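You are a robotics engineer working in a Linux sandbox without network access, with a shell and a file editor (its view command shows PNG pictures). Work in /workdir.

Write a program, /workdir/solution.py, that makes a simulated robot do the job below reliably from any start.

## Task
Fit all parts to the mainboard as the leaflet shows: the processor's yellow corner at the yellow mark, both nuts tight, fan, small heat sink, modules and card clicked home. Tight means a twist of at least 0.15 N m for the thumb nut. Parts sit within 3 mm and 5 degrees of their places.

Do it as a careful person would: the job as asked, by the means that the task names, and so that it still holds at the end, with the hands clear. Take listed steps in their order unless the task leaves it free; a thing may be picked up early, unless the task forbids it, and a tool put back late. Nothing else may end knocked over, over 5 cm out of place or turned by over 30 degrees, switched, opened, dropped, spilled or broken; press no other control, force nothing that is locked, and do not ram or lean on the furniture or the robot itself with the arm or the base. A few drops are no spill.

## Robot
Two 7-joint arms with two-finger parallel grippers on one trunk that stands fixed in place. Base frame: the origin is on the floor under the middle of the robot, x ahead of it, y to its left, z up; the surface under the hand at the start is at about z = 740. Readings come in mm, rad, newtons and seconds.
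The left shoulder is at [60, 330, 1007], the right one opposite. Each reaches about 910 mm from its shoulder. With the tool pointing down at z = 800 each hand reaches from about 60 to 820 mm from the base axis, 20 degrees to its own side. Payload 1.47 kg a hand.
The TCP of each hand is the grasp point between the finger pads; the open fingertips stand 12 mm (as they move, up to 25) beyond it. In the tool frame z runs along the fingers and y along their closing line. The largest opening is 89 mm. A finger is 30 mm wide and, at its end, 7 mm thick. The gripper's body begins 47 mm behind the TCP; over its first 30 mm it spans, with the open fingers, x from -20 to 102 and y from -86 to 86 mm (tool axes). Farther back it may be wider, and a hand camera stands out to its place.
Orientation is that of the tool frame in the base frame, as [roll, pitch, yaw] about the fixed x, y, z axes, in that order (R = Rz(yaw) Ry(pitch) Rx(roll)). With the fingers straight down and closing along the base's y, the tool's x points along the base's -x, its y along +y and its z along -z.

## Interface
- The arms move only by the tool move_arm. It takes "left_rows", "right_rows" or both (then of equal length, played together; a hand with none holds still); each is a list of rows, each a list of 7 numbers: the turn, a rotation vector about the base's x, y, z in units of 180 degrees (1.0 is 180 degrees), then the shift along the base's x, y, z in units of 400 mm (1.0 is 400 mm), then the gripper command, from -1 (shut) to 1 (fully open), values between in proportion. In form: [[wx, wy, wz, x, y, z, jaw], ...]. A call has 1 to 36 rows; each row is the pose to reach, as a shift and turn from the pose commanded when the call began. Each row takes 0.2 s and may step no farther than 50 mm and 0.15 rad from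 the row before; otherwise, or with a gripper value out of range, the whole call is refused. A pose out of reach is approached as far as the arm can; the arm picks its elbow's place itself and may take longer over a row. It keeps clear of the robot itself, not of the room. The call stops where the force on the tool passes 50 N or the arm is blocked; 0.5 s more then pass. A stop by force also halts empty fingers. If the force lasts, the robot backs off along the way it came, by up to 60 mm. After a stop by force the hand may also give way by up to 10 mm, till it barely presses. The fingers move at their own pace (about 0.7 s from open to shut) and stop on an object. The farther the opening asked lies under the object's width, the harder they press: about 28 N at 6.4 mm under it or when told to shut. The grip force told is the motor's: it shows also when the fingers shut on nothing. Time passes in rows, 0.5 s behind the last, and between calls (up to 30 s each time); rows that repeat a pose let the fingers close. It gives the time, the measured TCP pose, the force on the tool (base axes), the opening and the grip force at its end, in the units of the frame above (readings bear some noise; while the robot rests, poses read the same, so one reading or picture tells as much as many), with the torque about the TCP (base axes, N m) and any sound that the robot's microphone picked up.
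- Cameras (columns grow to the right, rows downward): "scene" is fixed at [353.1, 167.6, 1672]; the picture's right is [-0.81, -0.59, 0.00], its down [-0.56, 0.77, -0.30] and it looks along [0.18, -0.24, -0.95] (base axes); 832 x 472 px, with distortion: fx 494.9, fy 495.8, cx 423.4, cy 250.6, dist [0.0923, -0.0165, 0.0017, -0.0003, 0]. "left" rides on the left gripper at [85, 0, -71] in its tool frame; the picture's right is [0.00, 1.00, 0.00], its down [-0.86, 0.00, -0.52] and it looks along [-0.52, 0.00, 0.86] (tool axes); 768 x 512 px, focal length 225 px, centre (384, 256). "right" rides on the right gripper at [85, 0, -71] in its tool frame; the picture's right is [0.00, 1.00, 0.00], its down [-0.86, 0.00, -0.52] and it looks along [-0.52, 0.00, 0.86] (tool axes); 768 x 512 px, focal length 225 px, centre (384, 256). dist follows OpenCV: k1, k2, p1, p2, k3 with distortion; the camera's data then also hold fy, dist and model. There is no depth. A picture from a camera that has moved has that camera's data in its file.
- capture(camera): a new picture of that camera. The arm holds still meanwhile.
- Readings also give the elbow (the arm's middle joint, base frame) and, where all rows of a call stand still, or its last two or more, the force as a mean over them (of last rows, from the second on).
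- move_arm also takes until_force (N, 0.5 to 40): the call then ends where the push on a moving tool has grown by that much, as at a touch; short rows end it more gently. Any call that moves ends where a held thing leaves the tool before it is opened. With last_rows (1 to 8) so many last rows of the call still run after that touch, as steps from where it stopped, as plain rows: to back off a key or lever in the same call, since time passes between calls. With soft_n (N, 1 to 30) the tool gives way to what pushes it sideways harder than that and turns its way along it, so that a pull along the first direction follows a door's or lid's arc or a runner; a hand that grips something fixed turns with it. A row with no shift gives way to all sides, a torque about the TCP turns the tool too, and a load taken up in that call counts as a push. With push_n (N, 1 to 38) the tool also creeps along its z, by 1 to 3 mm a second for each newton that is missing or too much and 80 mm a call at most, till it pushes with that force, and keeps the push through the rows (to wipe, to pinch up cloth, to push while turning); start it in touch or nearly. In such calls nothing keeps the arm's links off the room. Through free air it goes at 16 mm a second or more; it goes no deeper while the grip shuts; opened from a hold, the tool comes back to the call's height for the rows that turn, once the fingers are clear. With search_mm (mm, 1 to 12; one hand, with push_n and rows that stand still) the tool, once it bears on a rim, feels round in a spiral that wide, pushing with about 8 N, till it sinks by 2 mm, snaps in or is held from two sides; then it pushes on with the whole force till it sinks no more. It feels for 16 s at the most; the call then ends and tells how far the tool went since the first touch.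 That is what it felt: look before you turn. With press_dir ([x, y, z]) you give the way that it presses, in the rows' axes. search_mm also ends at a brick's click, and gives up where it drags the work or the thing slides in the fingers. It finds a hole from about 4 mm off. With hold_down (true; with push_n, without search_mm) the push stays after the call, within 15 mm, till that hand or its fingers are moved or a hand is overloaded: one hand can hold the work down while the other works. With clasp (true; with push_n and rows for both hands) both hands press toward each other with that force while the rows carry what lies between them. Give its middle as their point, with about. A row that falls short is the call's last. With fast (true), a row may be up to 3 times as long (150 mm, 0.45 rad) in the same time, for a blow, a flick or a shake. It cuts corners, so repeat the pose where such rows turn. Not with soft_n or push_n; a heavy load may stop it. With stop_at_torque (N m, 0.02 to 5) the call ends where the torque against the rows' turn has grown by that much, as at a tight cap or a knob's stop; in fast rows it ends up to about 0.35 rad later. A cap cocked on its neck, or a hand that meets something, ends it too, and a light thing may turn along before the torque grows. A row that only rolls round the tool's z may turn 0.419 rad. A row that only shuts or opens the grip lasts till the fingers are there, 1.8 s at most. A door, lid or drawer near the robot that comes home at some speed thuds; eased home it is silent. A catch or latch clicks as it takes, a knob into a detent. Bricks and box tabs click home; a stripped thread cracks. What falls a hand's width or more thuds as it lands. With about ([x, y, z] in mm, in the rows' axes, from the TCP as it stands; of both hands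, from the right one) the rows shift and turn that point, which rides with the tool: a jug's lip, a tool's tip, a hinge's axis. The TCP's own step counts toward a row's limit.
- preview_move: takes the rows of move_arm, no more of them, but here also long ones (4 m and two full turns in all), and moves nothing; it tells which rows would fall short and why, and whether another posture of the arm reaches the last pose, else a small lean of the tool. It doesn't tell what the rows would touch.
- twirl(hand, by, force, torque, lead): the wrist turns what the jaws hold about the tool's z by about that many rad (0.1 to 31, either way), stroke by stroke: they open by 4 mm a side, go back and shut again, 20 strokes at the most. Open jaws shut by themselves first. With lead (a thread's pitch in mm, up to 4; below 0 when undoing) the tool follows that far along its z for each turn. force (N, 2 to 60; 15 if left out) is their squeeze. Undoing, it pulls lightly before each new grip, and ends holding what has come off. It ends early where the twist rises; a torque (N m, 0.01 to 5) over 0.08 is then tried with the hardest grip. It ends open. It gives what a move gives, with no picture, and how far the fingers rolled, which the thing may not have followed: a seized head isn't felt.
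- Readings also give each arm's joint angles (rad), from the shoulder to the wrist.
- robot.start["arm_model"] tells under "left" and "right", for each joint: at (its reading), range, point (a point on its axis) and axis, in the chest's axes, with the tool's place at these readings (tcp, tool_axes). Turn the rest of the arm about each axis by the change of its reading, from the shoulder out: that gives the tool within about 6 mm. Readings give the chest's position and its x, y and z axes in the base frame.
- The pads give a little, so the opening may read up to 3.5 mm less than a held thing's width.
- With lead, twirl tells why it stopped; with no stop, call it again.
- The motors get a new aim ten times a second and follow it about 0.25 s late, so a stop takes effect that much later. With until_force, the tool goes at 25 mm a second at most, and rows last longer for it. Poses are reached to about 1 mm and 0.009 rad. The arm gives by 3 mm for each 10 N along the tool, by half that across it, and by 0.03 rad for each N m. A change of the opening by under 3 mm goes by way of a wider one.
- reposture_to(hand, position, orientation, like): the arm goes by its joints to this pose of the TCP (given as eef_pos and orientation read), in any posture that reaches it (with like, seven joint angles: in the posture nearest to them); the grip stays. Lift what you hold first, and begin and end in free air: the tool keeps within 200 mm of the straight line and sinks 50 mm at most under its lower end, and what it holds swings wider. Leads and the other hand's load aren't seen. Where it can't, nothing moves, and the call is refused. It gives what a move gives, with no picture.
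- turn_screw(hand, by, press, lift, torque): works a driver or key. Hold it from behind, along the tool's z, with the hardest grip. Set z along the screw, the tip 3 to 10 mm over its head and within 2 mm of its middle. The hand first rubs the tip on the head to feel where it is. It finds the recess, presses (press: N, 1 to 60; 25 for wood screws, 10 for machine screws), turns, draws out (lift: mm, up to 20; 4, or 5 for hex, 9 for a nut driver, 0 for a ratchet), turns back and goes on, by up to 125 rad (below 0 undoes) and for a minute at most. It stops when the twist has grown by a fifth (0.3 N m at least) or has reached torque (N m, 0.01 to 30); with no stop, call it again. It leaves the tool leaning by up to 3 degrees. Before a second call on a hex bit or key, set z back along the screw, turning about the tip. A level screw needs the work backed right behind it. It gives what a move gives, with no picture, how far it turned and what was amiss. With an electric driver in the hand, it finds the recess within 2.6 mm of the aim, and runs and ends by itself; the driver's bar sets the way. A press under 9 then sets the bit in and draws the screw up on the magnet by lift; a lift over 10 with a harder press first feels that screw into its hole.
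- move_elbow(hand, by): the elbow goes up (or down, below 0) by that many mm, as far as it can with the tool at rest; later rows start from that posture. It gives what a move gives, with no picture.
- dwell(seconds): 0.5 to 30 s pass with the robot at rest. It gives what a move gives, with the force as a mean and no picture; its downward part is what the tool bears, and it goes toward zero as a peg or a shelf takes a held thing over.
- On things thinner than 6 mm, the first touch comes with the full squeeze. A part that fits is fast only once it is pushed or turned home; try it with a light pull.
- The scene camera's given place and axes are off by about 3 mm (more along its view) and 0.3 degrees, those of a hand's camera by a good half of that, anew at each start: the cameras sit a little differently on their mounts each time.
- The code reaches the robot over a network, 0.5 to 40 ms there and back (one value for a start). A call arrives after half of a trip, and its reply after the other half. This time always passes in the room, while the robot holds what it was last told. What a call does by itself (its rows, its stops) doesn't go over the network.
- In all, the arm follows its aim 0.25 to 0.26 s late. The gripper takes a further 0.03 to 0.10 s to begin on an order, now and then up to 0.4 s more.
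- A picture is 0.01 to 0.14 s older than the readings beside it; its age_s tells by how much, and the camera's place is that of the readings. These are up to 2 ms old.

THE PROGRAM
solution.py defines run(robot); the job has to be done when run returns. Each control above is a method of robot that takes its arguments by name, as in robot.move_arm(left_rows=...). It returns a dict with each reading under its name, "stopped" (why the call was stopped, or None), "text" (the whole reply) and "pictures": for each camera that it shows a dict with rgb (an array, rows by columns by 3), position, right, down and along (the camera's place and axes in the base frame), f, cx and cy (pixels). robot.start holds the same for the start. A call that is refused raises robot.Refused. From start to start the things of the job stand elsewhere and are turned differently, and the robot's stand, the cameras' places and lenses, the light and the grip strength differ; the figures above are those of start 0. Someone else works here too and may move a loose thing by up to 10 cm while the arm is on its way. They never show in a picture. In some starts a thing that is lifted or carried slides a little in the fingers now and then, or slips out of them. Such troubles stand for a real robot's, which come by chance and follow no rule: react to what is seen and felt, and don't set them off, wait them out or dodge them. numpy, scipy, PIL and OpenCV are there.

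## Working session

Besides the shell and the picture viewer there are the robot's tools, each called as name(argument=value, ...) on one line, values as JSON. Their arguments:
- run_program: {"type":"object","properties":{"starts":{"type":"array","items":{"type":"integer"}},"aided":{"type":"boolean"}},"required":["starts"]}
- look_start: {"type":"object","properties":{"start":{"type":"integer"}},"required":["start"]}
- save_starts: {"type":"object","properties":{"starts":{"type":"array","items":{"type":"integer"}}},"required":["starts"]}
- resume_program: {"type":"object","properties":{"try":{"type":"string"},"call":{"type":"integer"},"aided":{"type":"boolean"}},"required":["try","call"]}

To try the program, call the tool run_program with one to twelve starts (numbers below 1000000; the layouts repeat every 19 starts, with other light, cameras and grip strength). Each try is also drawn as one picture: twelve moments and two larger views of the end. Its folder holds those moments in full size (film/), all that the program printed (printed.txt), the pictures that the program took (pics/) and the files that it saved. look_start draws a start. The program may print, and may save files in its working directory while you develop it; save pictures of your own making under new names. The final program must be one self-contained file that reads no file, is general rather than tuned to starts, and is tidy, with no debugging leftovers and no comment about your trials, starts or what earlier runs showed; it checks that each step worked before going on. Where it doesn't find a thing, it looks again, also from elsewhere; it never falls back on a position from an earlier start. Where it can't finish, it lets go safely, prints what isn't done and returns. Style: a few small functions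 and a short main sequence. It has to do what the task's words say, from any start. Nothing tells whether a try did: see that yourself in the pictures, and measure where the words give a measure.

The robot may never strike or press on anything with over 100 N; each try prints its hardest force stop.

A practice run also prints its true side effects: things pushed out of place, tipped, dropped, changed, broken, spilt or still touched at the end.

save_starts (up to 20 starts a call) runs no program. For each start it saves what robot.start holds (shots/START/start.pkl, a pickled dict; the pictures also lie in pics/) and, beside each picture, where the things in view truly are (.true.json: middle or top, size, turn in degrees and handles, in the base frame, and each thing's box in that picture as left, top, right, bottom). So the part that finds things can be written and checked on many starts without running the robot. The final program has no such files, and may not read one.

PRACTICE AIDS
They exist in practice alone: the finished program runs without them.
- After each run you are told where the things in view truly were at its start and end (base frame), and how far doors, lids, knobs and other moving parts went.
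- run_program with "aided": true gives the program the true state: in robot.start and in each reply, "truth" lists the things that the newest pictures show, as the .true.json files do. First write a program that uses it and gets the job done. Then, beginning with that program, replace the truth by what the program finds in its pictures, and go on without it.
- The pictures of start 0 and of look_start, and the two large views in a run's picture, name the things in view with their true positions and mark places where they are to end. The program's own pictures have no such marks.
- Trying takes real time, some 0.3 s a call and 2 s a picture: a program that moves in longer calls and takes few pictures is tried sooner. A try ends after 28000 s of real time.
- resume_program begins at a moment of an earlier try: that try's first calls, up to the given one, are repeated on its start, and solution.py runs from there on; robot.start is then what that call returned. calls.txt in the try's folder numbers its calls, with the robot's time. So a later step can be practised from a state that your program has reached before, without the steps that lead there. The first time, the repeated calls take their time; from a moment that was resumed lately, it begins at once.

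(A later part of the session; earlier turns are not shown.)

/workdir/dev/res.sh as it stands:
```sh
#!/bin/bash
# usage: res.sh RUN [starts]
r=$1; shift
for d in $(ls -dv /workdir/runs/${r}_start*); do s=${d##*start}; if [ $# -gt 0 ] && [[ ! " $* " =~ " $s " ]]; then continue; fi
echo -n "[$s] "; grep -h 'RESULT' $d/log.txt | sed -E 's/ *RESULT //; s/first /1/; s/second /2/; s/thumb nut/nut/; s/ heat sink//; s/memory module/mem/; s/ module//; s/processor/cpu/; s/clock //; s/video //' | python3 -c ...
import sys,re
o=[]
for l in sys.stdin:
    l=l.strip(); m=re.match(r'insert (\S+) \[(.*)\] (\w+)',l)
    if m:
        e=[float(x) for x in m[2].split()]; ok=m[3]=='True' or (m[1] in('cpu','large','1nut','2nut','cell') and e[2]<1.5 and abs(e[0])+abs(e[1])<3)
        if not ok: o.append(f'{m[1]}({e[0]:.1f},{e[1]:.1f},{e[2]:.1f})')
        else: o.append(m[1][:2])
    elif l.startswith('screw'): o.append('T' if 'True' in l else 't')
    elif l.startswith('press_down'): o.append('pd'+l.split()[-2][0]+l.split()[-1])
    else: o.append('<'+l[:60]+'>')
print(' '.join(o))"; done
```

run_program(starts=[128,129,130,131,132,133], aided=true)

```text
start 128: the program ran to its end; ended at 895 s after 551 calls; force stops 0; side effects: none; picture: runs/019_start128/film.png
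truly, at the start (base frame, mm): mainboard middle [582.0, 8.0, 762.0], turned -89.0 degrees; processor middle [461.0, -139.0, 761.0], turned -94.0 degrees; large heat sink middle [712.0, -128.0, 755.0], turned -178.0 degrees; clock cell middle [513.0, -140.0, 758.0], turned -94.0 degrees; thumb nut middle [450.0, -193.0, 764.0], turned -94.0 degrees; thumb nut middle [495.0, -195.0, 764.0], turned -94.0 degrees; processor fan middle [630.0, 191.0, 747.0], turned -52.0 degrees; small heat sink middle [737.0, 21.0, 749.0], turned -42.0 degrees; flash module middle [557.0, -169.0, 767.0], turned -94.0 degrees; video card middle [455.0, 155.0, 777.0], turned -10.0 degrees; memory module middle [467.0, 226.0, 764.0], turned -10.0 degrees; memory module middle [462.0, 192.0, 764.0], turned -10.0 degrees; card holder middle [462.0, 192.0, 749.0], turned -100.0 degrees; parts holder middle [503.0, -166.0, 751.0], turned -94.0 degrees; blue lead middle [468.0, -323.0, 742.0]; blue plug middle [591.0, -284.0, 746.0], turned -90.0 degrees
truly, at the end (base frame, mm): mainboard middle [582.0, 7.0, 762.0], turned -89.0 degrees; large heat sink middle [600.0, 8.0, 782.0], turned 92.0 degrees; clock cell middle [638.0, 77.0, 766.0], turned -88.0 degrees; thumb nut middle [599.0, 58.0, 789.0], turned -17.0 degrees; thumb nut middle [601.0, -42.0, 790.0], turned -163.0 degrees; processor fan middle [599.0, 8.0, 800.0], turned 1.0 degrees; small heat sink middle [565.0, 73.0, 766.0], turned 2.0 degrees; flash module middle [641.0, -59.0, 776.0], turned -88.0 degrees; video card middle [651.0, 9.0, 787.0], turned -88.0 degrees; memory module middle [515.0, 6.0, 774.0], turned -89.0 degrees; memory module middle [540.0, 6.0, 773.0], turned -89.0 degrees; blue lead middle [468.0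, -323.0, 742.0]; red lead middle [467.0, -437.0, 742.0]; card holder middle [462.0, 196.0, 749.0], turned -100.0 degrees; blue plug middle [591.0, -284.0, 746.0], turned -90.0 degrees; parts holder middle [503.0, -166.0, 751.0], turned -93.0 degrees

start 129: the program ran to its end; ended at 955 s after 621 calls; force stops 0; side effects: none; picture: runs/019_start129/film.png
truly, at the start (base frame, mm): mainboard middle [553.0, -38.0, 762.0], turned -86.0 degrees; processor middle [426.0, -197.0, 761.0], turned -108.0 degrees; large heat sink middle [658.0, -251.0, 755.0], turned -34.0 degrees; clock cell middle [476.0, -211.0, 758.0], turned -108.0 degrees; thumb nut middle [402.0, -246.0, 764.0], turned -108.0 degrees; thumb nut middle [446.0, -260.0, 764.0], turned -108.0 degrees; processor fan middle [705.0, 161.0, 747.0], turned 82.0 degrees; small heat sink middle [689.0, 45.0, 749.0], turned 43.0 degrees; flash module middle [512.0, -250.0, 767.0], turned -108.0 degrees; video card middle [465.0, 90.0, 777.0], turned 3.0 degrees; memory module middle [460.0, 163.0, 764.0], turned 3.0 degrees; memory module middle [463.0, 128.0, 764.0], turned 3.0 degrees; card holder middle [462.0, 128.0, 749.0], turned -87.0 degrees; large red button middle [508.0, 410.0, 755.0], turned -90.0 degrees; parts holder middle [460.0, -234.0, 751.0], turned -108.0 degrees; large green button middle [568.0, 410.0, 755.0], turned -90.0 degrees
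truly, at the end (base frame, mm): mainboard middle [549.0, -36.0, 762.0], turned -86.0 degrees; large heat sink middle [566.0, -34.0, 782.0], turned -86.0 degrees; clock cell middle [602.0, 36.0, 766.0], turned -86.0 degrees; thumb nut middle [563.0, 15.0, 789.0], turned 17.0 degrees; thumb nut middle [571.0, -84.0, 790.0], turned 103.0 degrees; processor fan middle [566.0, -34.0, 800.0], turned 93.0 degrees; small heat sink middle [529.0, 29.0, 766.0], turned 94.0 degrees; flash module middle [612.0, -100.0, 776.0], turned -86.0 degrees; video card middle [618.0, -31.0, 786.0], turned -86.0 degrees; memory module middle [482.0, -41.0, 773.0], turned -86.0 degrees; memory module middle [506.0, -39.0, 773.0], turned -86.0 degrees; blue lead middle [468.0, -373.0, 742.0]; parts holder middle [461.0, -234.0, 751.0], turned -107.0 degrees; large red button middle [508.0, 410.0, 755.0], turned -90.0 degrees; large blue button middle [508.0, 470.0, 755.0], turned -90.0 degrees; large green button middle [568.0, 410.0, 755.0], turned -90.0 degrees

start 130: the program ran to its end; ended at 1004 s after 642 calls; force stops 0; side effects: none; picture: runs/019_start130/film.png
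truly, at the start (base frame, mm): mainboard middle [589.0, 20.0, 762.0], turned -95.0 degrees; processor middle [436.0, -131.0, 761.0], turned -104.0 degrees; large heat sink middle [673.0, -196.0, 755.0], turned 168.0 degrees; clock cell middle [487.0, -142.0, 758.0], turned -104.0 degrees; thumb nut middle [415.0, -181.0, 764.0], turned -104.0 degrees; thumb nut middle [460.0, -192.0, 764.0], turned -104.0 degrees; processor fan middle [682.0, 162.0, 747.0], turned 80.0 degrees; small heat sink middle [617.0, 186.0, 749.0], turned -164.0 degrees; flash module middle [525.0, -178.0, 767.0], turned -104.0 degrees; video card middle [484.0, 157.0, 777.0], turned 1.0 degrees; memory module middle [483.0, 230.0, 764.0], turned 1.0 degrees; memory module middle [483.0, 195.0, 764.0], turned 1.0 degrees; parts holder middle [473.0, -165.0, 751.0], turned -104.0 degrees; card holder middle [483.0, 196.0, 749.0], turned -89.0 degrees; blue lead middle [468.0, -323.0, 742.0]; blue plug middle [591.0, -284.0, 746.0], turned -90.0 degrees
truly, at the end (base frame, mm): mainboard middle [586.0, 23.0, 762.0], turned -94.0 degrees; large heat sink middle [604.0, 23.0, 782.0], turned 87.0 degrees; clock cell middle [648.0, 88.0, 766.0], turned -93.0 degrees; thumb nut middle [607.0, 72.0, 789.0], turned 29.0 degrees; thumb nut middle [601.0, -28.0, 790.0], turned -174.0 degrees; processor fan middle [604.0, 23.0, 800.0], turned 176.0 degrees; small heat sink middle [575.0, 90.0, 766.0], turned 176.0 degrees; flash module middle [639.0, -49.0, 776.0], turned -94.0 degrees; video card middle [655.0, 18.0, 786.0], turned -93.0 degrees; memory module middle [520.0, 27.0, 773.0], turned -94.0 degrees; memory module middle [543.0, 26.0, 773.0], turned -94.0 degrees; blue lead middle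 [468.0, -323.0, 742.0]; red lead middle [467.0, -437.0, 742.0]; card holder middle [483.0, 195.0, 749.0], turned -89.0 degrees; parts holder middle [472.0, -165.0, 751.0], turned -104.0 degrees; blue plug middle [591.0, -284.0, 746.0], turned -90.0 degrees

start 131: the program ran to its end; ended at 978 s after 610 calls; force stops 0; side effects: none; picture: runs/019_start131/film.png
truly, at the start (base frame, mm): mainboard middle [690.0, -32.0, 762.0], turned -91.0 degrees; processor middle [504.0, -207.0, 761.0], turned -90.0 degrees; large heat sink middle [810.0, -224.0, 755.0], turned 10.0 degrees; clock cell middle [556.0, -205.0, 758.0], turned -90.0 degrees; thumb nut middle [496.0, -261.0, 764.0], turned -90.0 degrees; thumb nut middle [542.0, -261.0, 764.0], turned -90.0 degrees; processor fan middle [744.0, 121.0, 747.0], turned -160.0 degrees; small heat sink middle [831.0, 13.0, 749.0], turned -109.0 degrees; flash module middle [602.0, -231.0, 767.0], turned -90.0 degrees; video card middle [556.0, 100.0, 777.0], turned -6.0 degrees; memory module middle [563.0, 172.0, 764.0], turned -6.0 degrees; memory module middle [559.0, 138.0, 764.0], turned -6.0 degrees; parts holder middle [548.0, -231.0, 751.0], turned -90.0 degrees; card holder middle [559.0, 138.0, 749.0], turned -96.0 degrees; blue lead middle [568.0, -373.0, 742.0]; blue plug middle [691.0, -334.0, 746.0], turned -90.0 degrees
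truly, at the end (base frame, mm): mainboard middle [689.0, -32.0, 762.0], turned -91.0 degrees; large heat sink middle [706.0, -32.0, 782.0], turned 89.0 degrees; clock cell middle [749.0, 35.0, 766.0], turned -91.0 degrees; thumb nut middle [708.0, 18.0, 789.0], turned -50.0 degrees; thumb nut middle [706.0, -82.0, 790.0], turned 63.0 degrees; processor fan middle [706.0, -32.0, 799.0], turned 179.0 degrees; small heat sink middle [675.0, 34.0, 766.0], turned -91.0 degrees; flash module middle [746.0, -101.0, 775.0], turned -91.0 degrees; video card middle [758.0, -33.0, 786.0], turned -91.0 degrees; memory module middle [622.0, -31.0, 773.0], turned -91.0 degrees; memory module middle [647.0, -31.0, 773.0], turned -91.0 degrees; parts holder middle [548.0, -231.0, 751.0], turned -90.0 degrees; blue lead middle [568.0, -373.0, 742.0]; large red button middle [608.0, 410.0, 755.0], turned -90.0 degrees; card holder middle [559.0, 142.0, 749.0], turned -97.0 degrees; red lead middle [567.0, -487.0, 742.0]

start 132: the program ran to its end; ended at 1002 s after 642 calls; force stops 0; side effects: none; picture: runs/019_start132/film.png
truly, at the start (base frame, mm): mainboard middle [561.0, -38.0, 762.0], turned -91.0 degrees; processor middle [454.0, -224.0, 761.0], turned -70.0 degrees; large heat sink middle [719.0, -234.0, 755.0], turned -43.0 degrees; clock cell middle [502.0, -205.0, 758.0], turned -70.0 degrees; thumb nut middle [465.0, -278.0, 764.0], turned -70.0 degrees; thumb nut middle [508.0, -262.0, 764.0], turned -70.0 degrees; processor fan middle [723.0, 146.0, 747.0], turned 35.0 degrees; small heat sink middle [638.0, 106.0, 749.0], turned -59.0 degrees; flash module middle [554.0, -213.0, 767.0], turned -70.0 degrees; video card middle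 [504.0, 105.0, 777.0], turned -3.0 degrees; memory module middle [508.0, 178.0, 764.0], turned -3.0 degrees; memory module middle [506.0, 143.0, 764.0], turned -3.0 degrees; parts holder middle [504.0, -232.0, 751.0], turned -70.0 degrees; card holder middle [506.0, 143.0, 749.0], turned -93.0 degrees; blue lead middle [468.0, -373.0, 742.0]; blue plug middle [591.0, -334.0, 746.0], turned -90.0 degrees
truly, at the end (base frame, mm): mainboard middle [559.0, -36.0, 762.0], turned -90.0 degrees; large heat sink middle [576.0, -35.0, 782.0], turned 90.0 degrees; clock cell middle [617.0, 33.0, 766.0], turned -90.0 degrees; thumb nut middle [577.0, 14.0, 789.0], turned 3.0 degrees; thumb nut middle [577.0, -86.0, 790.0], turned 129.0 degrees; processor fan middle [576.0, -35.0, 800.0], turned 89.0 degrees; small heat sink middle [544.0, 30.0, 766.0], turned 0.0 degrees; flash module middle [617.0, -104.0, 776.0], turned 90.0 degrees; video card middle [628.0, -36.0, 786.0], turned -90.0 degrees; memory module middle [492.0, -35.0, 773.0], turned -90.0 degrees; memory module middle [516.0, -36.0, 773.0], turned -90.0 degrees; blue lead middle [468.0, -373.0, 742.0]; large red button middle [508.0, 410.0, 755.0], turned -90.0 degrees; parts holder middle [506.0, -231.0, 751.0], turned -70.0 degrees; large blue button middle [508.0, 470.0, 755.0], turned -90.0 degrees; large green button middle [568.0, 410.0, 755.0], turned -90.0 degrees

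start 133: the program ran to its end; ended at 824 s after 526 calls; force stops 0; side effects: none; picture: runs/019_start133/film.png
truly, at the start (base frame, mm): mainboard middle [491.0, -30.0, 762.0], turned 9.0 degrees; processor middle [435.0, -230.0, 761.0], turned -73.0 degrees; large heat sink middle [653.0, -185.0, 755.0], turned -75.0 degrees; clock cell middle [484.0, -213.0, 758.0], turned -73.0 degrees; thumb nut middle [443.0, -284.0, 764.0], turned -73.0 degrees; thumb nut middle [487.0, -271.0, 764.0], turned -73.0 degrees; processor fan middle [725.0, 149.0, 747.0], turned -12.0 degrees; small heat sink middle [664.0, 62.0, 749.0], turned 154.0 degrees; flash module middle [536.0, -225.0, 767.0], turned -73.0 degrees; video card middle [485.0, 115.0, 777.0], turned -3.0 degrees; memory module middle [489.0, 188.0, 764.0], turned -3.0 degrees; memory module middle [487.0, 153.0, 764.0], turned -3.0 degrees; card holder middle [487.0, 154.0, 749.0], turned -93.0 degrees; parts holder middle [484.0, -240.0, 751.0], turned -73.0 degrees; large red button middle [508.0, 410.0, 755.0], turned -90.0 degrees; blue lead middle [468.0, -373.0, 742.0]
truly, at the end (base frame, mm): mainboard middle [490.0, -31.0, 762.0], turned 9.0 degrees; large heat sink middle [486.0, -13.0, 782.0], turned -170.0 degrees; clock cell middle [414.0, 16.0, 767.0], turned 9.0 degrees; thumb nut middle [437.0, -21.0, 789.0], turned 21.0 degrees; thumb nut middle [536.0, -5.0, 790.0], turned 152.0 degrees; processor fan middle [485.0, -13.0, 800.0], turned 11.0 degrees; small heat sink middle [427.0, -56.0, 766.0], turned 99.0 degrees; flash module middle [547.0, 38.0, 776.0], turned -171.0 degrees; video card middle [478.0, 38.0, 787.0], turned 9.0 degrees; memory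 module middle [501.0, -97.0, 773.0], turned 9.0 degrees; memory module middle [496.0, -71.0, 773.0], turned 9.0 degrees; blue lead middle [468.0, -373.0, 742.0]; parts holder middle [484.0, -241.0, 751.0], turned -73.0 degrees; large red button middle [508.0, 410.0, 755.0], turned -90.0 degrees; large green button middle [568.0, 410.0, 755.0], turned -90.0 degrees; card holder middle [487.0, 155.0, 749.0], turned -92.0 degrees
```

```bash
cd /workdir; bash dev/res.sh 019 | cut -c1-250; grep -n -E 'screw|torques|twist' runs/019_start128/log.txt | sed -E 's/ e \[.*f \[/ f [/; s/ thumb nut//' | cut -c1-170 | awk 'NR<14 || NR>44' | head -70
```

```text
[128] cp pdF-0.1 <found large [ 693.1 -207.6  739.7] yaw -177.4 tilt [-0. -0.]> la 1n 2n t T T T fa sm fl ce ca 1m 2m
[129] cp pdF-0.0 la 1n 2n t T T T <lost the fan slipped out of the fingers> <found fan [660.7  97.6 740.2] yaw -156.8 tilt [-0. -0.] 1.50> fan(0.5,-0.6,4.7) fa sm fl ce ca 1m 2m
[130] cp pdF-0.2 <lost the fingers missed the large> <found large [ 672.3 -196.   740. ] yaw 167.8 tilt [-0.  0.] > la 1n 2n t T T T fa sm fl ce ca 1m 2mem(0.5,-0.4,-6.9) 2mem(0.4,-0.0,-9.8) 2mem(0.3,0.1,-9.8) pdT-0.4
[131] cp pdF-0.1 la 1n 2n t T T T fan(0.6,-0.7,4.9) fa <found small [830.6  13.3 739.6] yaw 71.5 tilt [-0. -0.] 1.57> sm fl ce ca 1m 2m
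[132] <lost the cpu slipped out of the fingers> <found cpu [ 454.3 -221.7  758.7] yaw -67.5 tilt [-0.1  0.1] > cp pdF-0.1 la <found large [578.9 -37.3 767.1] yaw -91.2 tilt [0.2 0.3] 0.8> 1n 2n t T T T fan(0.0,-0.7,5.7) fa sm fl ce ca 1m 2m
[133] cp pdF-0.2 la 1n 2n t T T T fa sm fl ce ca 1m 2m
262:  ===== screw first
267:  #174 368s r screw n13 {'until_force': 6} at [601.4 -41.2 821. ] f [-0.2 -0.2  0.8] w 32.8 q7 -2.14 tw -140 st 540  
268:  #175 369s r screw n1  at [601.4 -41.9 821.1] f [ 0.1 -0.9  0.4] w 20.8 q7 -2.14 tw -140 st 542  
270:  #177 374s r screw n1  at [601.3 -42.  821.2] f [ 0.3  0.4 -0.6] w 32.9 q7 2.66 tw 160 st 540  
272:  #179 378s r screw n2 {'until_force': 6} at [601.6 -42.3 821. ] f [ 0.  -0.4  0.4] w 32.9 q7 -2.14 tw -140 st 541  
273:  #180 380s r screw n1  at [600.2 -41.7 820.8] f [0.1 0.3 0. ] w 21.1 q7 -2.14 tw -140 st 540  
275:  #182 384s r screw n1  at [601.  -41.7 821.3] f [-0.4 -0.7 -0.8] w 32.5 q7 2.66 tw 160 st 541  
277:  #184 388s r screw n2 {'until_force': 6} at [601.3 -41.7 821.9] f [ 0.5 -0.1  0. ] w 32.5 q7 -2.14 tw -140 st 542  
278:  #185 389s r screw n1  at [601.3 -42.  821.9] f [-0.  -0.4  0.3] w 20.7 q7 -2.14 tw -140 st 542  
280:  #187 393s r screw n1  at [601.2 -42.1 821.2] f [-0.  -0.1  0.2] w 32.7 q7 2.65 tw 160 st 540  
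282:  #189 397s r screw n2 {'until_force': 6} at [601.7 -41.  821.1] f [-0.4  0.6 -0.7] w 32.7 q7 -2.15 tw -140 st 542  
283:  #190 398s r screw n1  at [601.2 -41.9 820.8] f [ 0.8 -0.7 -0.4] w 20.8 q7 -2.14 tw -140 st 541  
285:  #192 402s r screw n1  at [600.9 -42.  822.1] f [ 0.4  0.  -1.1] w 32.9 q7 2.66 tw 160 st 539  
346:  #250 514s l screw n1  at [598.9  57.9 820.9] f [-0.1  0.  -0.3] w 32.7 q7 -1.00 tw -84 st 530  
348:  #252 517s l screw n2 {'until_force': 6} at [597.8  56.6 821.7] f [-1.5  0.2 -0.8] w 32.7 q7 2.91 tw 160 st 530  
349:  #253 518s l screw n1  at [598.4  58.3 821.3] f [-0.8  1.2  0.4] w 21.2 q7 2.90 tw 160 st 532  
356:        torques [0.12 0.13 0.15 0.21 0.22 0.26]
357:  #260 524s l screw n1  at [598.5  57.2 821.5] f [0.1 0.5 0. ] w 32.7 q7 2.03 tw 106 st 531  
361:  RESULT screw second True
362:  ===== screw first
368:  #269 542s r screw n13 {'until_force': 6} at [601.7 -42.4 821.1] f [-0.9 -0.1  0.3] w 32.7 q7 -2.30 tw -140 st 541  
369:  #270 543s r screw n1  at [601.7 -42.4 821. ] f [-0.  -0.2 -0.1] w 20.7 q7 -2.30 tw -140 st 541  
371:  #272 545s r screw n1  at [601.5 -42.7 821.1] f [-0.1 -0.1 -0.2] w 32.7 q7 -1.81 tw -110 st 540  
373:  #274 547s r screw n2 {'until_force': 6} at [601.3 -42.3 821.2] f [ 0.5 -0.3  0.1] w 32.7 q7 -2.29 tw -140 st 540  
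374:  #275 548s r screw n1  at [601.3 -42.3 821.2] f [-0.2 -0.2  0.2] w 20.7 q7 -2.29 tw -140 st 540  
385:        torques [0.06 0.14 0.16 0.17 0.18 0.18 0.19 0.21 0.21 0.24]
386:  #286 556s r screw n1  at [600.8 -41.9 822.2] f [ 0.2 -0.4 -0.3] w 33.1 q7 -0.87 tw -50 st 540  
390:  RESULT screw first True
391:  ===== screw second
397:  #294 573s l screw n13 {'until_force': 6} at [599.8  59.2 822.2] f [ 0.6 -0.7  0.9] w 32.7 q7 2.99 tw 160 st 532  
398:  #295 574s l screw n1  at [598.7  58.  822.4] f [-1.5 -1.1  0.5] w 21.5 q7 2.99 tw 160 st 533  
400:  #297 576s l screw n1  at [599.   57.8 822.3] f [ 0.2 -0.5 -0.3] w 32.3 q7 2.97 tw 159 st 531  
402:  #299 577s l screw n2 {'until_force': 6} at [598.1  58.  821.6] f [ 0.4  0.  -0.1] w 32.3 q7 2.99 tw 160 st 530  
403:  #300 578s l screw n1  at [598.5  58.3 821.7] f [0.5 0.2 0.3] w 21.7 q7 2.99 tw 160 st 530  
420:        torques [0.02 0.07 0.08 0.08 0.09 0.1  0.1  0.13 0.13 0.14 0.16 0.19 0.19 0.2  0.24 0.24]
421:  #317 591s l screw n1  at [599.   58.4 821.3] f [-0.2 -0.3 -0.1] w 33.2 q7 0.68 tw 16 st 532  
425:  RESULT screw second True
```

```bash
cd /workdir; ls; ls dev src; wc -l src/*.py; ls -d runs/* 2>/dev/null | tail -30
```

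```text
__pycache__
dev
pics
runs
shots
solution.py
src
start0
dev:
ba.py
build.sh
drops.py
drun.sh
dtest.py
ev.sh
geo.py
layouts.pkl
lib0.py
lib1.py
measure.py
mont.py
off.py
prof.py
replay.py
res.sh
slippy.py
sub.py
trace.py

src:
a_head.py
b_shape.py
c_kit.py
d_fit.py
e_search.py
e_tumble.py
f_arm.py
g_bench.py
h_plan.py
i_job.py
   71 src/a_head.py
  105 src/b_shape.py
  125 src/c_kit.py
  168 src/d_fit.py
   96 src/e_search.py
  142 src/e_tumble.py
  187 src/f_arm.py
  214 src/g_bench.py
  140 src/h_plan.py
  347 src/i_job.py
 1595 total
runs/013_start105
runs/013_start106
runs/013_start107
runs/013_start108
runs/013_start109
runs/013_start110
runs/013_start112
runs/014_start107
runs/015_start102
runs/016_start2
runs/017_start114
runs/017_start115
runs/017_start116
runs/017_start117
runs/017_start118
runs/017_start119
runs/018_start120
runs/018_start121
runs/018_start122
runs/018_start123
runs/018_start124
runs/018_start125
runs/018_start126
runs/018_start127
runs/019_start128
runs/019_start129
runs/019_start130
runs/019_start131
runs/019_start132
runs/019_start133
```

```bash
cd /workdir; cat src/i_job.py
```

```text
# ---------------------------------------------------------------- carrying

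HOVER = 45
MEETING = (490, 0)


def behind(hand, distance):
    return hand @ pose(z=-distance)


def take(arm, part, grip):
    """Shuts the fingers on the part, a little deeper if they slide off; returns whether they have it."""
    arm.go(behind(part.frame @ grip.hand, 25))
    for hand in (behind(part.frame @ grip.hand, -deeper) for deeper in (0, 1.3)):
        arm.go(hand, step=4, until_force=5)
        if norm(gap(arm.frame, hand)) > 4.5:
            break
        if norm((hand - arm.frame)[:3, 3]) > 1:
            arm.shift(*(hand - arm.frame)[:3, 3])
        error = gap(arm.frame, hand)
        arm.jaws(0)
        if -3.5 < arm.width - grip.width < 2.5 and arm.width > grip.width / 2:
            part.put(arm.frame @ nudge(error * (1, 0, 1, 0, 1, 0)) @ inv(grip.hand), arm)
            arm.held, arm.span = part, grip.width
            return True
        arm.jaws(grip.width + PLAY)
    let_go(arm, grip.width + PLAY)
    return False


def let_go(arm, opening, distance=HOVER):
    arm.unload()
    arm.jaws(opening)
    arm.go(behind(arm.aim, min(distance, 30)), step=10)
    arm.go(behind(arm.aim, max(0, distance - 30)))


def shove(bench, part):
    """Sweeps the shut fingers through a part that lies where they cannot grip it."""
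    arm, middle = bench.nearest_arm(part.frame), moved(part.frame, part.shape.middle)
    corners, sweeps = moved(part.frame, part.shape.dots), []
    for twist, angle, depth in itertools.product(range(-90, 90, 30), range(0, 360, 20), (2, 5, 9)):
        way, hand = pose(yaw=angle)[:3, 0], arm.upright(*middle[:2], corners[:, 2].max() - depth + fingertip(0), twist)
        back = ((middle - corners[corners[:, 2] > corners[:, 2].max() - depth - 1]) @ way).max()
        back += abs(in_axes(hand, way)) @ (15.5, 8, 0) + 3
        path = [pose(*way * along) @ hand for along in np.linspace(-back, 30 - back, 4)]
        cost = sum(crowding(bench, frame, 0, 0, part) for frame in path) + arm.strain(hand) + 10 / depth + back / 5
        cost -= clearance(part.shape, pose(*way * 12) @ raised(part.frame, 5), bench.scene(part))
        sweeps.append((cost, path[0], path[-1]))
    cost, start, end = cheapest(*sweeps)
    if cost > LIMIT:
        raise Trouble(f"the {part.name} lies out of the fingers' reach")
    note('RESULT shove', part.name, round(cost, 1), desc(start), desc(end))
    bench.misses.append(start)
    arm.opening = 0
    arm.travel(raised(start, HOVER))
    arm.go(start, end, step=3, until_force=5)
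    arm.unload()
    arm.go(raised(arm.aim, HOVER), step=10)


def pick(bench, part):
    """Finds the part, grips it and draws it straight up; returns the Hold that it is to be fitted with."""
    for attempt in range(5):
        first, last = plan(bench, part)
        if first is None:
            shove(bench, part)
            raise Lost(f"the {part.name} had to be pushed free")
        arm = first.arm
        part.put(first.frame, part.base)
        bench.use(arm)
        arm.opening = first.grip.width + PLAY
        arm.travel(behind(part.frame @ first.grip.hand, HOVER))
        found_often = part.fallen and attempt > 1
        if (found_often or bench.see(part, arm, [arm.look()])) and norm(gap(first.frame, part.frame)) < 8:
            if not take(arm, part, first.grip):
                bench.misses.append(part.frame @ first.grip.hand)
                raise Lost(f"the fingers missed the {part.name}")
            arm.go(raised(arm.aim, 20), step=5)
            return last
    raise Trouble(f"the {part.name} cannot be made out")


def meeting_pose(hands):
    """A pose of the part above the table that suits both arms, given each arm's hand in the part's frame."""
    (right, first), (left, second) = sorted(hands, key=lambda pair: pair[0].side)
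    level = nudge(np.r_[0, 0, 0, Rotation.align_vectors([[0, 1, 0]], [first[:3, 2] - second[:3, 2]])[0].as_rotvec(True)])
    corners = np.vstack([moved(hand, hand_shape(20).corners) for hand in (first, second)])
    choices = []
    for pitch, roll, yaw in itertools.product(range(0, 360, 15), (-20, 0, 20), (-30, 0, 30)):
        frame = pose(*MEETING, 0, yaw, 0, roll) @ pose(pitch=pitch) @ level
        frame = raised(frame, TRAVEL_Z - moved(frame, corners)[:, 2].min())
        choices.append((sum(arm.strain(frame @ hand) + (tilt_of(frame @ hand) / 45) ** 2 for arm, hand in hands), frame))
    return cheapest(*choices)[1]


def hand_over(bench, giver, hold):
    """Passes the held part to the other hand; returns the Hold that it is to be fitted with."""
    part, taker = giver.held, hold.arm
    for _ in range(4):
        giver.travel(meeting_pose([(giver, inv(part.place)), (taker, hold.grip.hand)]) @ inv(part.place))
        taker.opening, expected = hold.grip.width + PLAY, part.frame
        taker.travel(behind(expected @ hold.grip.hand, 130))
        taker.go(behind(expected @ hold.grip.hand, 35))
        bench.see_held(giver, [giver.look(), taker.look()], LOOSE_IN_HAND, range(0, part.period, 90))
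        if norm(gap(expected, part.frame)) < 15 and take(taker, part, hold.grip):
            giver.held = None
            let_go(giver, giver.span + 6, 130)
            giver.park()
            return hold
        taker.go(behind(taker.aim, 90))
        hold = plan_taking(bench, giver)
    raise Trouble(f"the {part.name} does not change hands")


def set_down(bench, arm):
    """Lays what the arm holds on the freest bit of the table."""
    part, spots = arm.held, grid_over(bench.area, 10).reshape(-1, 2)
    dots = np.vstack([moved(frame, shape.dots[::3])[:, :2] for shape, frame in bench.scene(part)])
    hands = [arm.upright(*spot, TABLE_Z + 40, 0) for spot in spots]
    hand = cheapest(*((arm.strain(hand) - norm(dots - hand[:2, 3], axis=1).min(), hand) for hand in hands))[1]
    corners = np.vstack([hand_shape(round(arm.width)).corners, moved(part.place, part.shape.corners)])
    hand = raised(hand, TABLE_Z - moved(hand, corners)[:, 2].min())
    arm.travel(raised(hand, 25))
    arm.go(raised(hand, -5), step=3, until_force=3)
    arm.release().fallen = True
    let_go(arm, arm.span + PLAY)


# ---------------------------------------------------------------- fitting

def line_up(bench, arm, goal, height, slack):
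    """Holds the part over its goal on the board, and measures board and part afresh."""
    for _ in range(4):
        expected = bench.board.frame @ goal @ inv(arm.held.place)
        arm.travel(raised(expected, height))
        view = arm.look()
        bench.see_held(arm, [view], slack)
        if bench.see(bench.board, arm, [view]) and norm(gap(expected, bench.board.frame @ goal @ inv(arm.held.place))) < 8:
            return
    raise Trouble("the mainboard cannot be made out")


def press(arm, goal, limit):
    """Pushes the held part down in line with its goal, until it clicks, resists or strays."""
    for _ in range(25):
        error = (goal - arm.held.frame)[:3, 3]
        note('      rel', (-error).round(1))
        if arm.clicked or arm.force[2] > limit or norm(error[:2]) > 2.5 or error[2] > 9:
            return
        arm.shift(*(0.5 * error[:2] + 0.06 * arm.force[:2]), -1.2)


def coax(arm, goal):
    """Helps a part that bears on a rim into its opening: along a slot, or else round in a spiral."""
    arm.unload(5)
    if arm.held.slotted:
        arm.follow([pose(*goal[:3, 0] * along) @ arm.aim for along in (1.2, 2.4, 0, -1.2, -2.4, 0)])
    else:
        arm.follow([arm.aim] * 2, push_n=max(arm.held.push, 8), search_mm=4, press_dir=[0, 0, -1])
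        arm.aim = arm.frame


def insert(arm, goal):
    """Lowers the held part to its goal; returns whether it is in its opening."""
    part, arm.clicked = arm.held, False
    arm.go(raised(goal, part.entry + 2 - part.release) @ inv(part.place), step=5, until_force=4)
    arm.go(raised(goal, -1) @ inv(part.place), step=1.5, until_force=3)
    for attempt in range(3):
        if part.fastening != "press":
            press(arm, goal, part.push)
        error = (part.frame - goal)[:3, 3]
        note('RESULT insert', part.name, error.round(1), arm.clicked)
        if arm.clicked or part.fastening != "click" and error[2] < 1.5 or norm(error[:2]) > 4 or attempt == 2:
            break
        coax(arm, goal)
    return arm.clicked or error[2] < 1.5 and norm(error[:2]) < 2.5


def place(bench, arm, goal, slack):
    """Sets the held part into its place on the board and lets go of it; returns whether it clicked."""
    part = arm.held
    line_up(bench, arm, goal, 75, slack)
    for _ in range(6):
        line_up(bench, arm, goal, part.entry + 10, slack)
        if insert(arm, bench.board.frame @ goal):
            arm.release().put(bench.board.frame @ raised(goal, -part.release - 0.5), bench.board)
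            part.fallen = False
            let_go(arm, arm.span + PLAY - 4)
            if part.fastening == "rest":
                bench.see(part, arm, [arm.look()])
            return arm.clicked
        arm.unload()
        arm.go(raised(arm.aim, 25), step=5)
        slack = LOOSE_IN_HAND
    raise Trouble(f"the {part.name} does not go in")


def carry(bench, part):
    """Takes a part from where it is to its place; returns whether it clicked home."""
    hold = pick(bench, part)
    if hold is None:
        set_down(bench, part.base)
        raise Lost(f"the {part.name} had to be laid down")
    slack = LOOSE_IN_HAND if part.fallen or part.base is not hold.arm else IN_HAND
    if part.base is not hold.arm:
        hold = hand_over(bench, part.base, hold)
    return place(bench, hold.arm, inv(bench.board.frame) @ hold.frame, slack)


def press_down(bench, part):
    """Draws a part over its seat with the shut fingers and presses on it; returns whether it is home."""
    arm = bench.nearest_arm(part.frame)
    seat = cheapest(*((norm(gap(seat, part.frame)), seat) for seat in part.alike(bench.board.frame @ part.seat)))[1]
    top = seat @ pose(0, 3.5 * part.slotted, part.shape.high[2])
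    hand = cheapest(*((arm.strain(hand), hand) for hand in (top @ pose(yaw=turn) @ DOWN for turn in (0, 180))))[1]
    hand = arm.within_reach(behind(hand, fingertip(0)))
    x, y, _, _, _, yaw = gap(seat, part.frame)
    touch = seat @ pose(x, y, 0, yaw) @ inv(seat) @ hand
    arm.opening, arm.clicked = 0, False
    arm.travel(raised(touch, 20))
    arm.go(raised(touch, -2), step=1.5, until_force=3)
    if norm((x, y, yaw)) > 1.5:
        arm.follow(arm.route(arm.aim, raised(hand, (arm.aim - hand)[2, 3] - 1), 1))
    for _ in range(20):
        if arm.force[2] < part.push and not arm.clicked and (arm.frame - hand)[2, 3] > -4:
            arm.shift(0, 0, -1.2)
    proud = (arm.frame - hand)[2, 3]
    note('RESULT press_down', part.name, arm.clicked, round(proud, 1))
    arm.unload()
    arm.go(raised(hand, HOVER), step=10)
    if arm.clicked or abs(proud) < 1.5:
        part.put(seat, bench.board)
    return arm.clicked or abs(proud) < 1.5


def install(bench, part):
    """Brings a part home, again and again if need be."""
    for _ in range(12):
        note('=====', part.name)
        try:
            if not bench.in_seat(part):
                if carry(bench, part):
                    return
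            elif part.fastening in ("rest", "screw") or press_down(bench, part):
                return
            else:
                raise Lost(f"the {part.name} is not home")
        except Lost as lost:
            note('RESULT lost', lost)
            bench.find_fallen(part)
    raise Trouble(f"the {part.name} keeps getting lost")


# ---------------------------------------------------------------- nuts

KNOB = 21.6


def twist_tight(arm):
    """Twists on in short steps; returns whether the nut resists with more than the twist asked for."""
    twists = [0, 0]
    for _ in range(16):
        twists = sorted(twists + [arm.torque[2] if arm.roll(9, stop_at_torque=0.3) else 0.3])
        if twists[-3] > 0.19:
            break
    note('      torques', np.array(twists[2:]))
    return twists[-2] > 0.16


def screw(bench, nut, strokes):
    """Turns a nut down by so many strokes at most; returns whether it is tight."""
    note('=====', 'screw', nut.name)
    arm = bench.nearest_arm(nut.frame)
    first, last = TWIST_RANGE[::-arm.side]

    def around_nut():
        return arm.upright(*moved(bench.board.frame @ nut.seat, (0, 0, 23.8 + fingertip(KNOB))), first)

    arm.opening = KNOB + PLAY
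    arm.travel(raised(around_nut(), HOVER))
    if not bench.see(bench.board, arm, [arm.look()]):
        arm.travel(raised(around_nut(), HOVER))
    resists = tight = False
    for _ in range(strokes):
        if not arm.go(around_nut(), step=4, until_force=6):
            break
        arm.jaws(0)
        if abs(arm.width - KNOB) > 2.5:
            break
        tight = resists and twist_tight(arm)
        resists = not (resists or arm.roll(abs(last - first), stop_at_torque=0.15))
        arm.jaws(KNOB + PLAY)
        if tight:
            break
        arm.roll(arm.side * (arm.twist(arm.aim) - first))
    let_go(arm, KNOB + PLAY)
    note('RESULT screw', nut.name, tight)
    return tight


def tighten(bench, nuts):
    """Runs the first nut down, then tightens both in turn.  A nut that has come off is put on again."""
    screw(bench, nuts[0], 6)
    for nut in nuts[::-1] + nuts[1:]:
        for _ in range(4):
            if screw(bench, nut, 14):
                break
            bench.find_fallen(nut)
            install(bench, nut)
        else:
            raise Trouble(f"the {nut.name} does not come tight")


# ---------------------------------------------------------------- the job

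def clear_away(bench, arm):
    """Frees a hand of what it still holds, and takes it away from the work."""
    try:
        if arm.held:
            arm.unload()
            set_down(bench, arm)
        arm.park()
    except (Trouble, arm.robot.Refused) as trouble:
        print(f"While clearing away, {trouble}.")


def run(robot):
    bench = Bench(robot)
    _T['bench'] = bench
    nuts = [part for part in bench.parts if part.fastening == "screw"]
    to_do = list(bench.parts)
    try:
        bench.get_bearings()
        for part in bench.parts:
            install(bench, part)
            if part is nuts[-1]:
                tighten(bench, nuts)
            to_do.remove(part)
    except (Trouble, robot.Refused) as trouble:
        print(f"Stopped, because {trouble}. Not done:", ", ".join(part.name for part in to_do))
        note('RESULT stopped', trouble)
    finally:
        for arm in bench.arms:
            clear_away(bench, arm)
```

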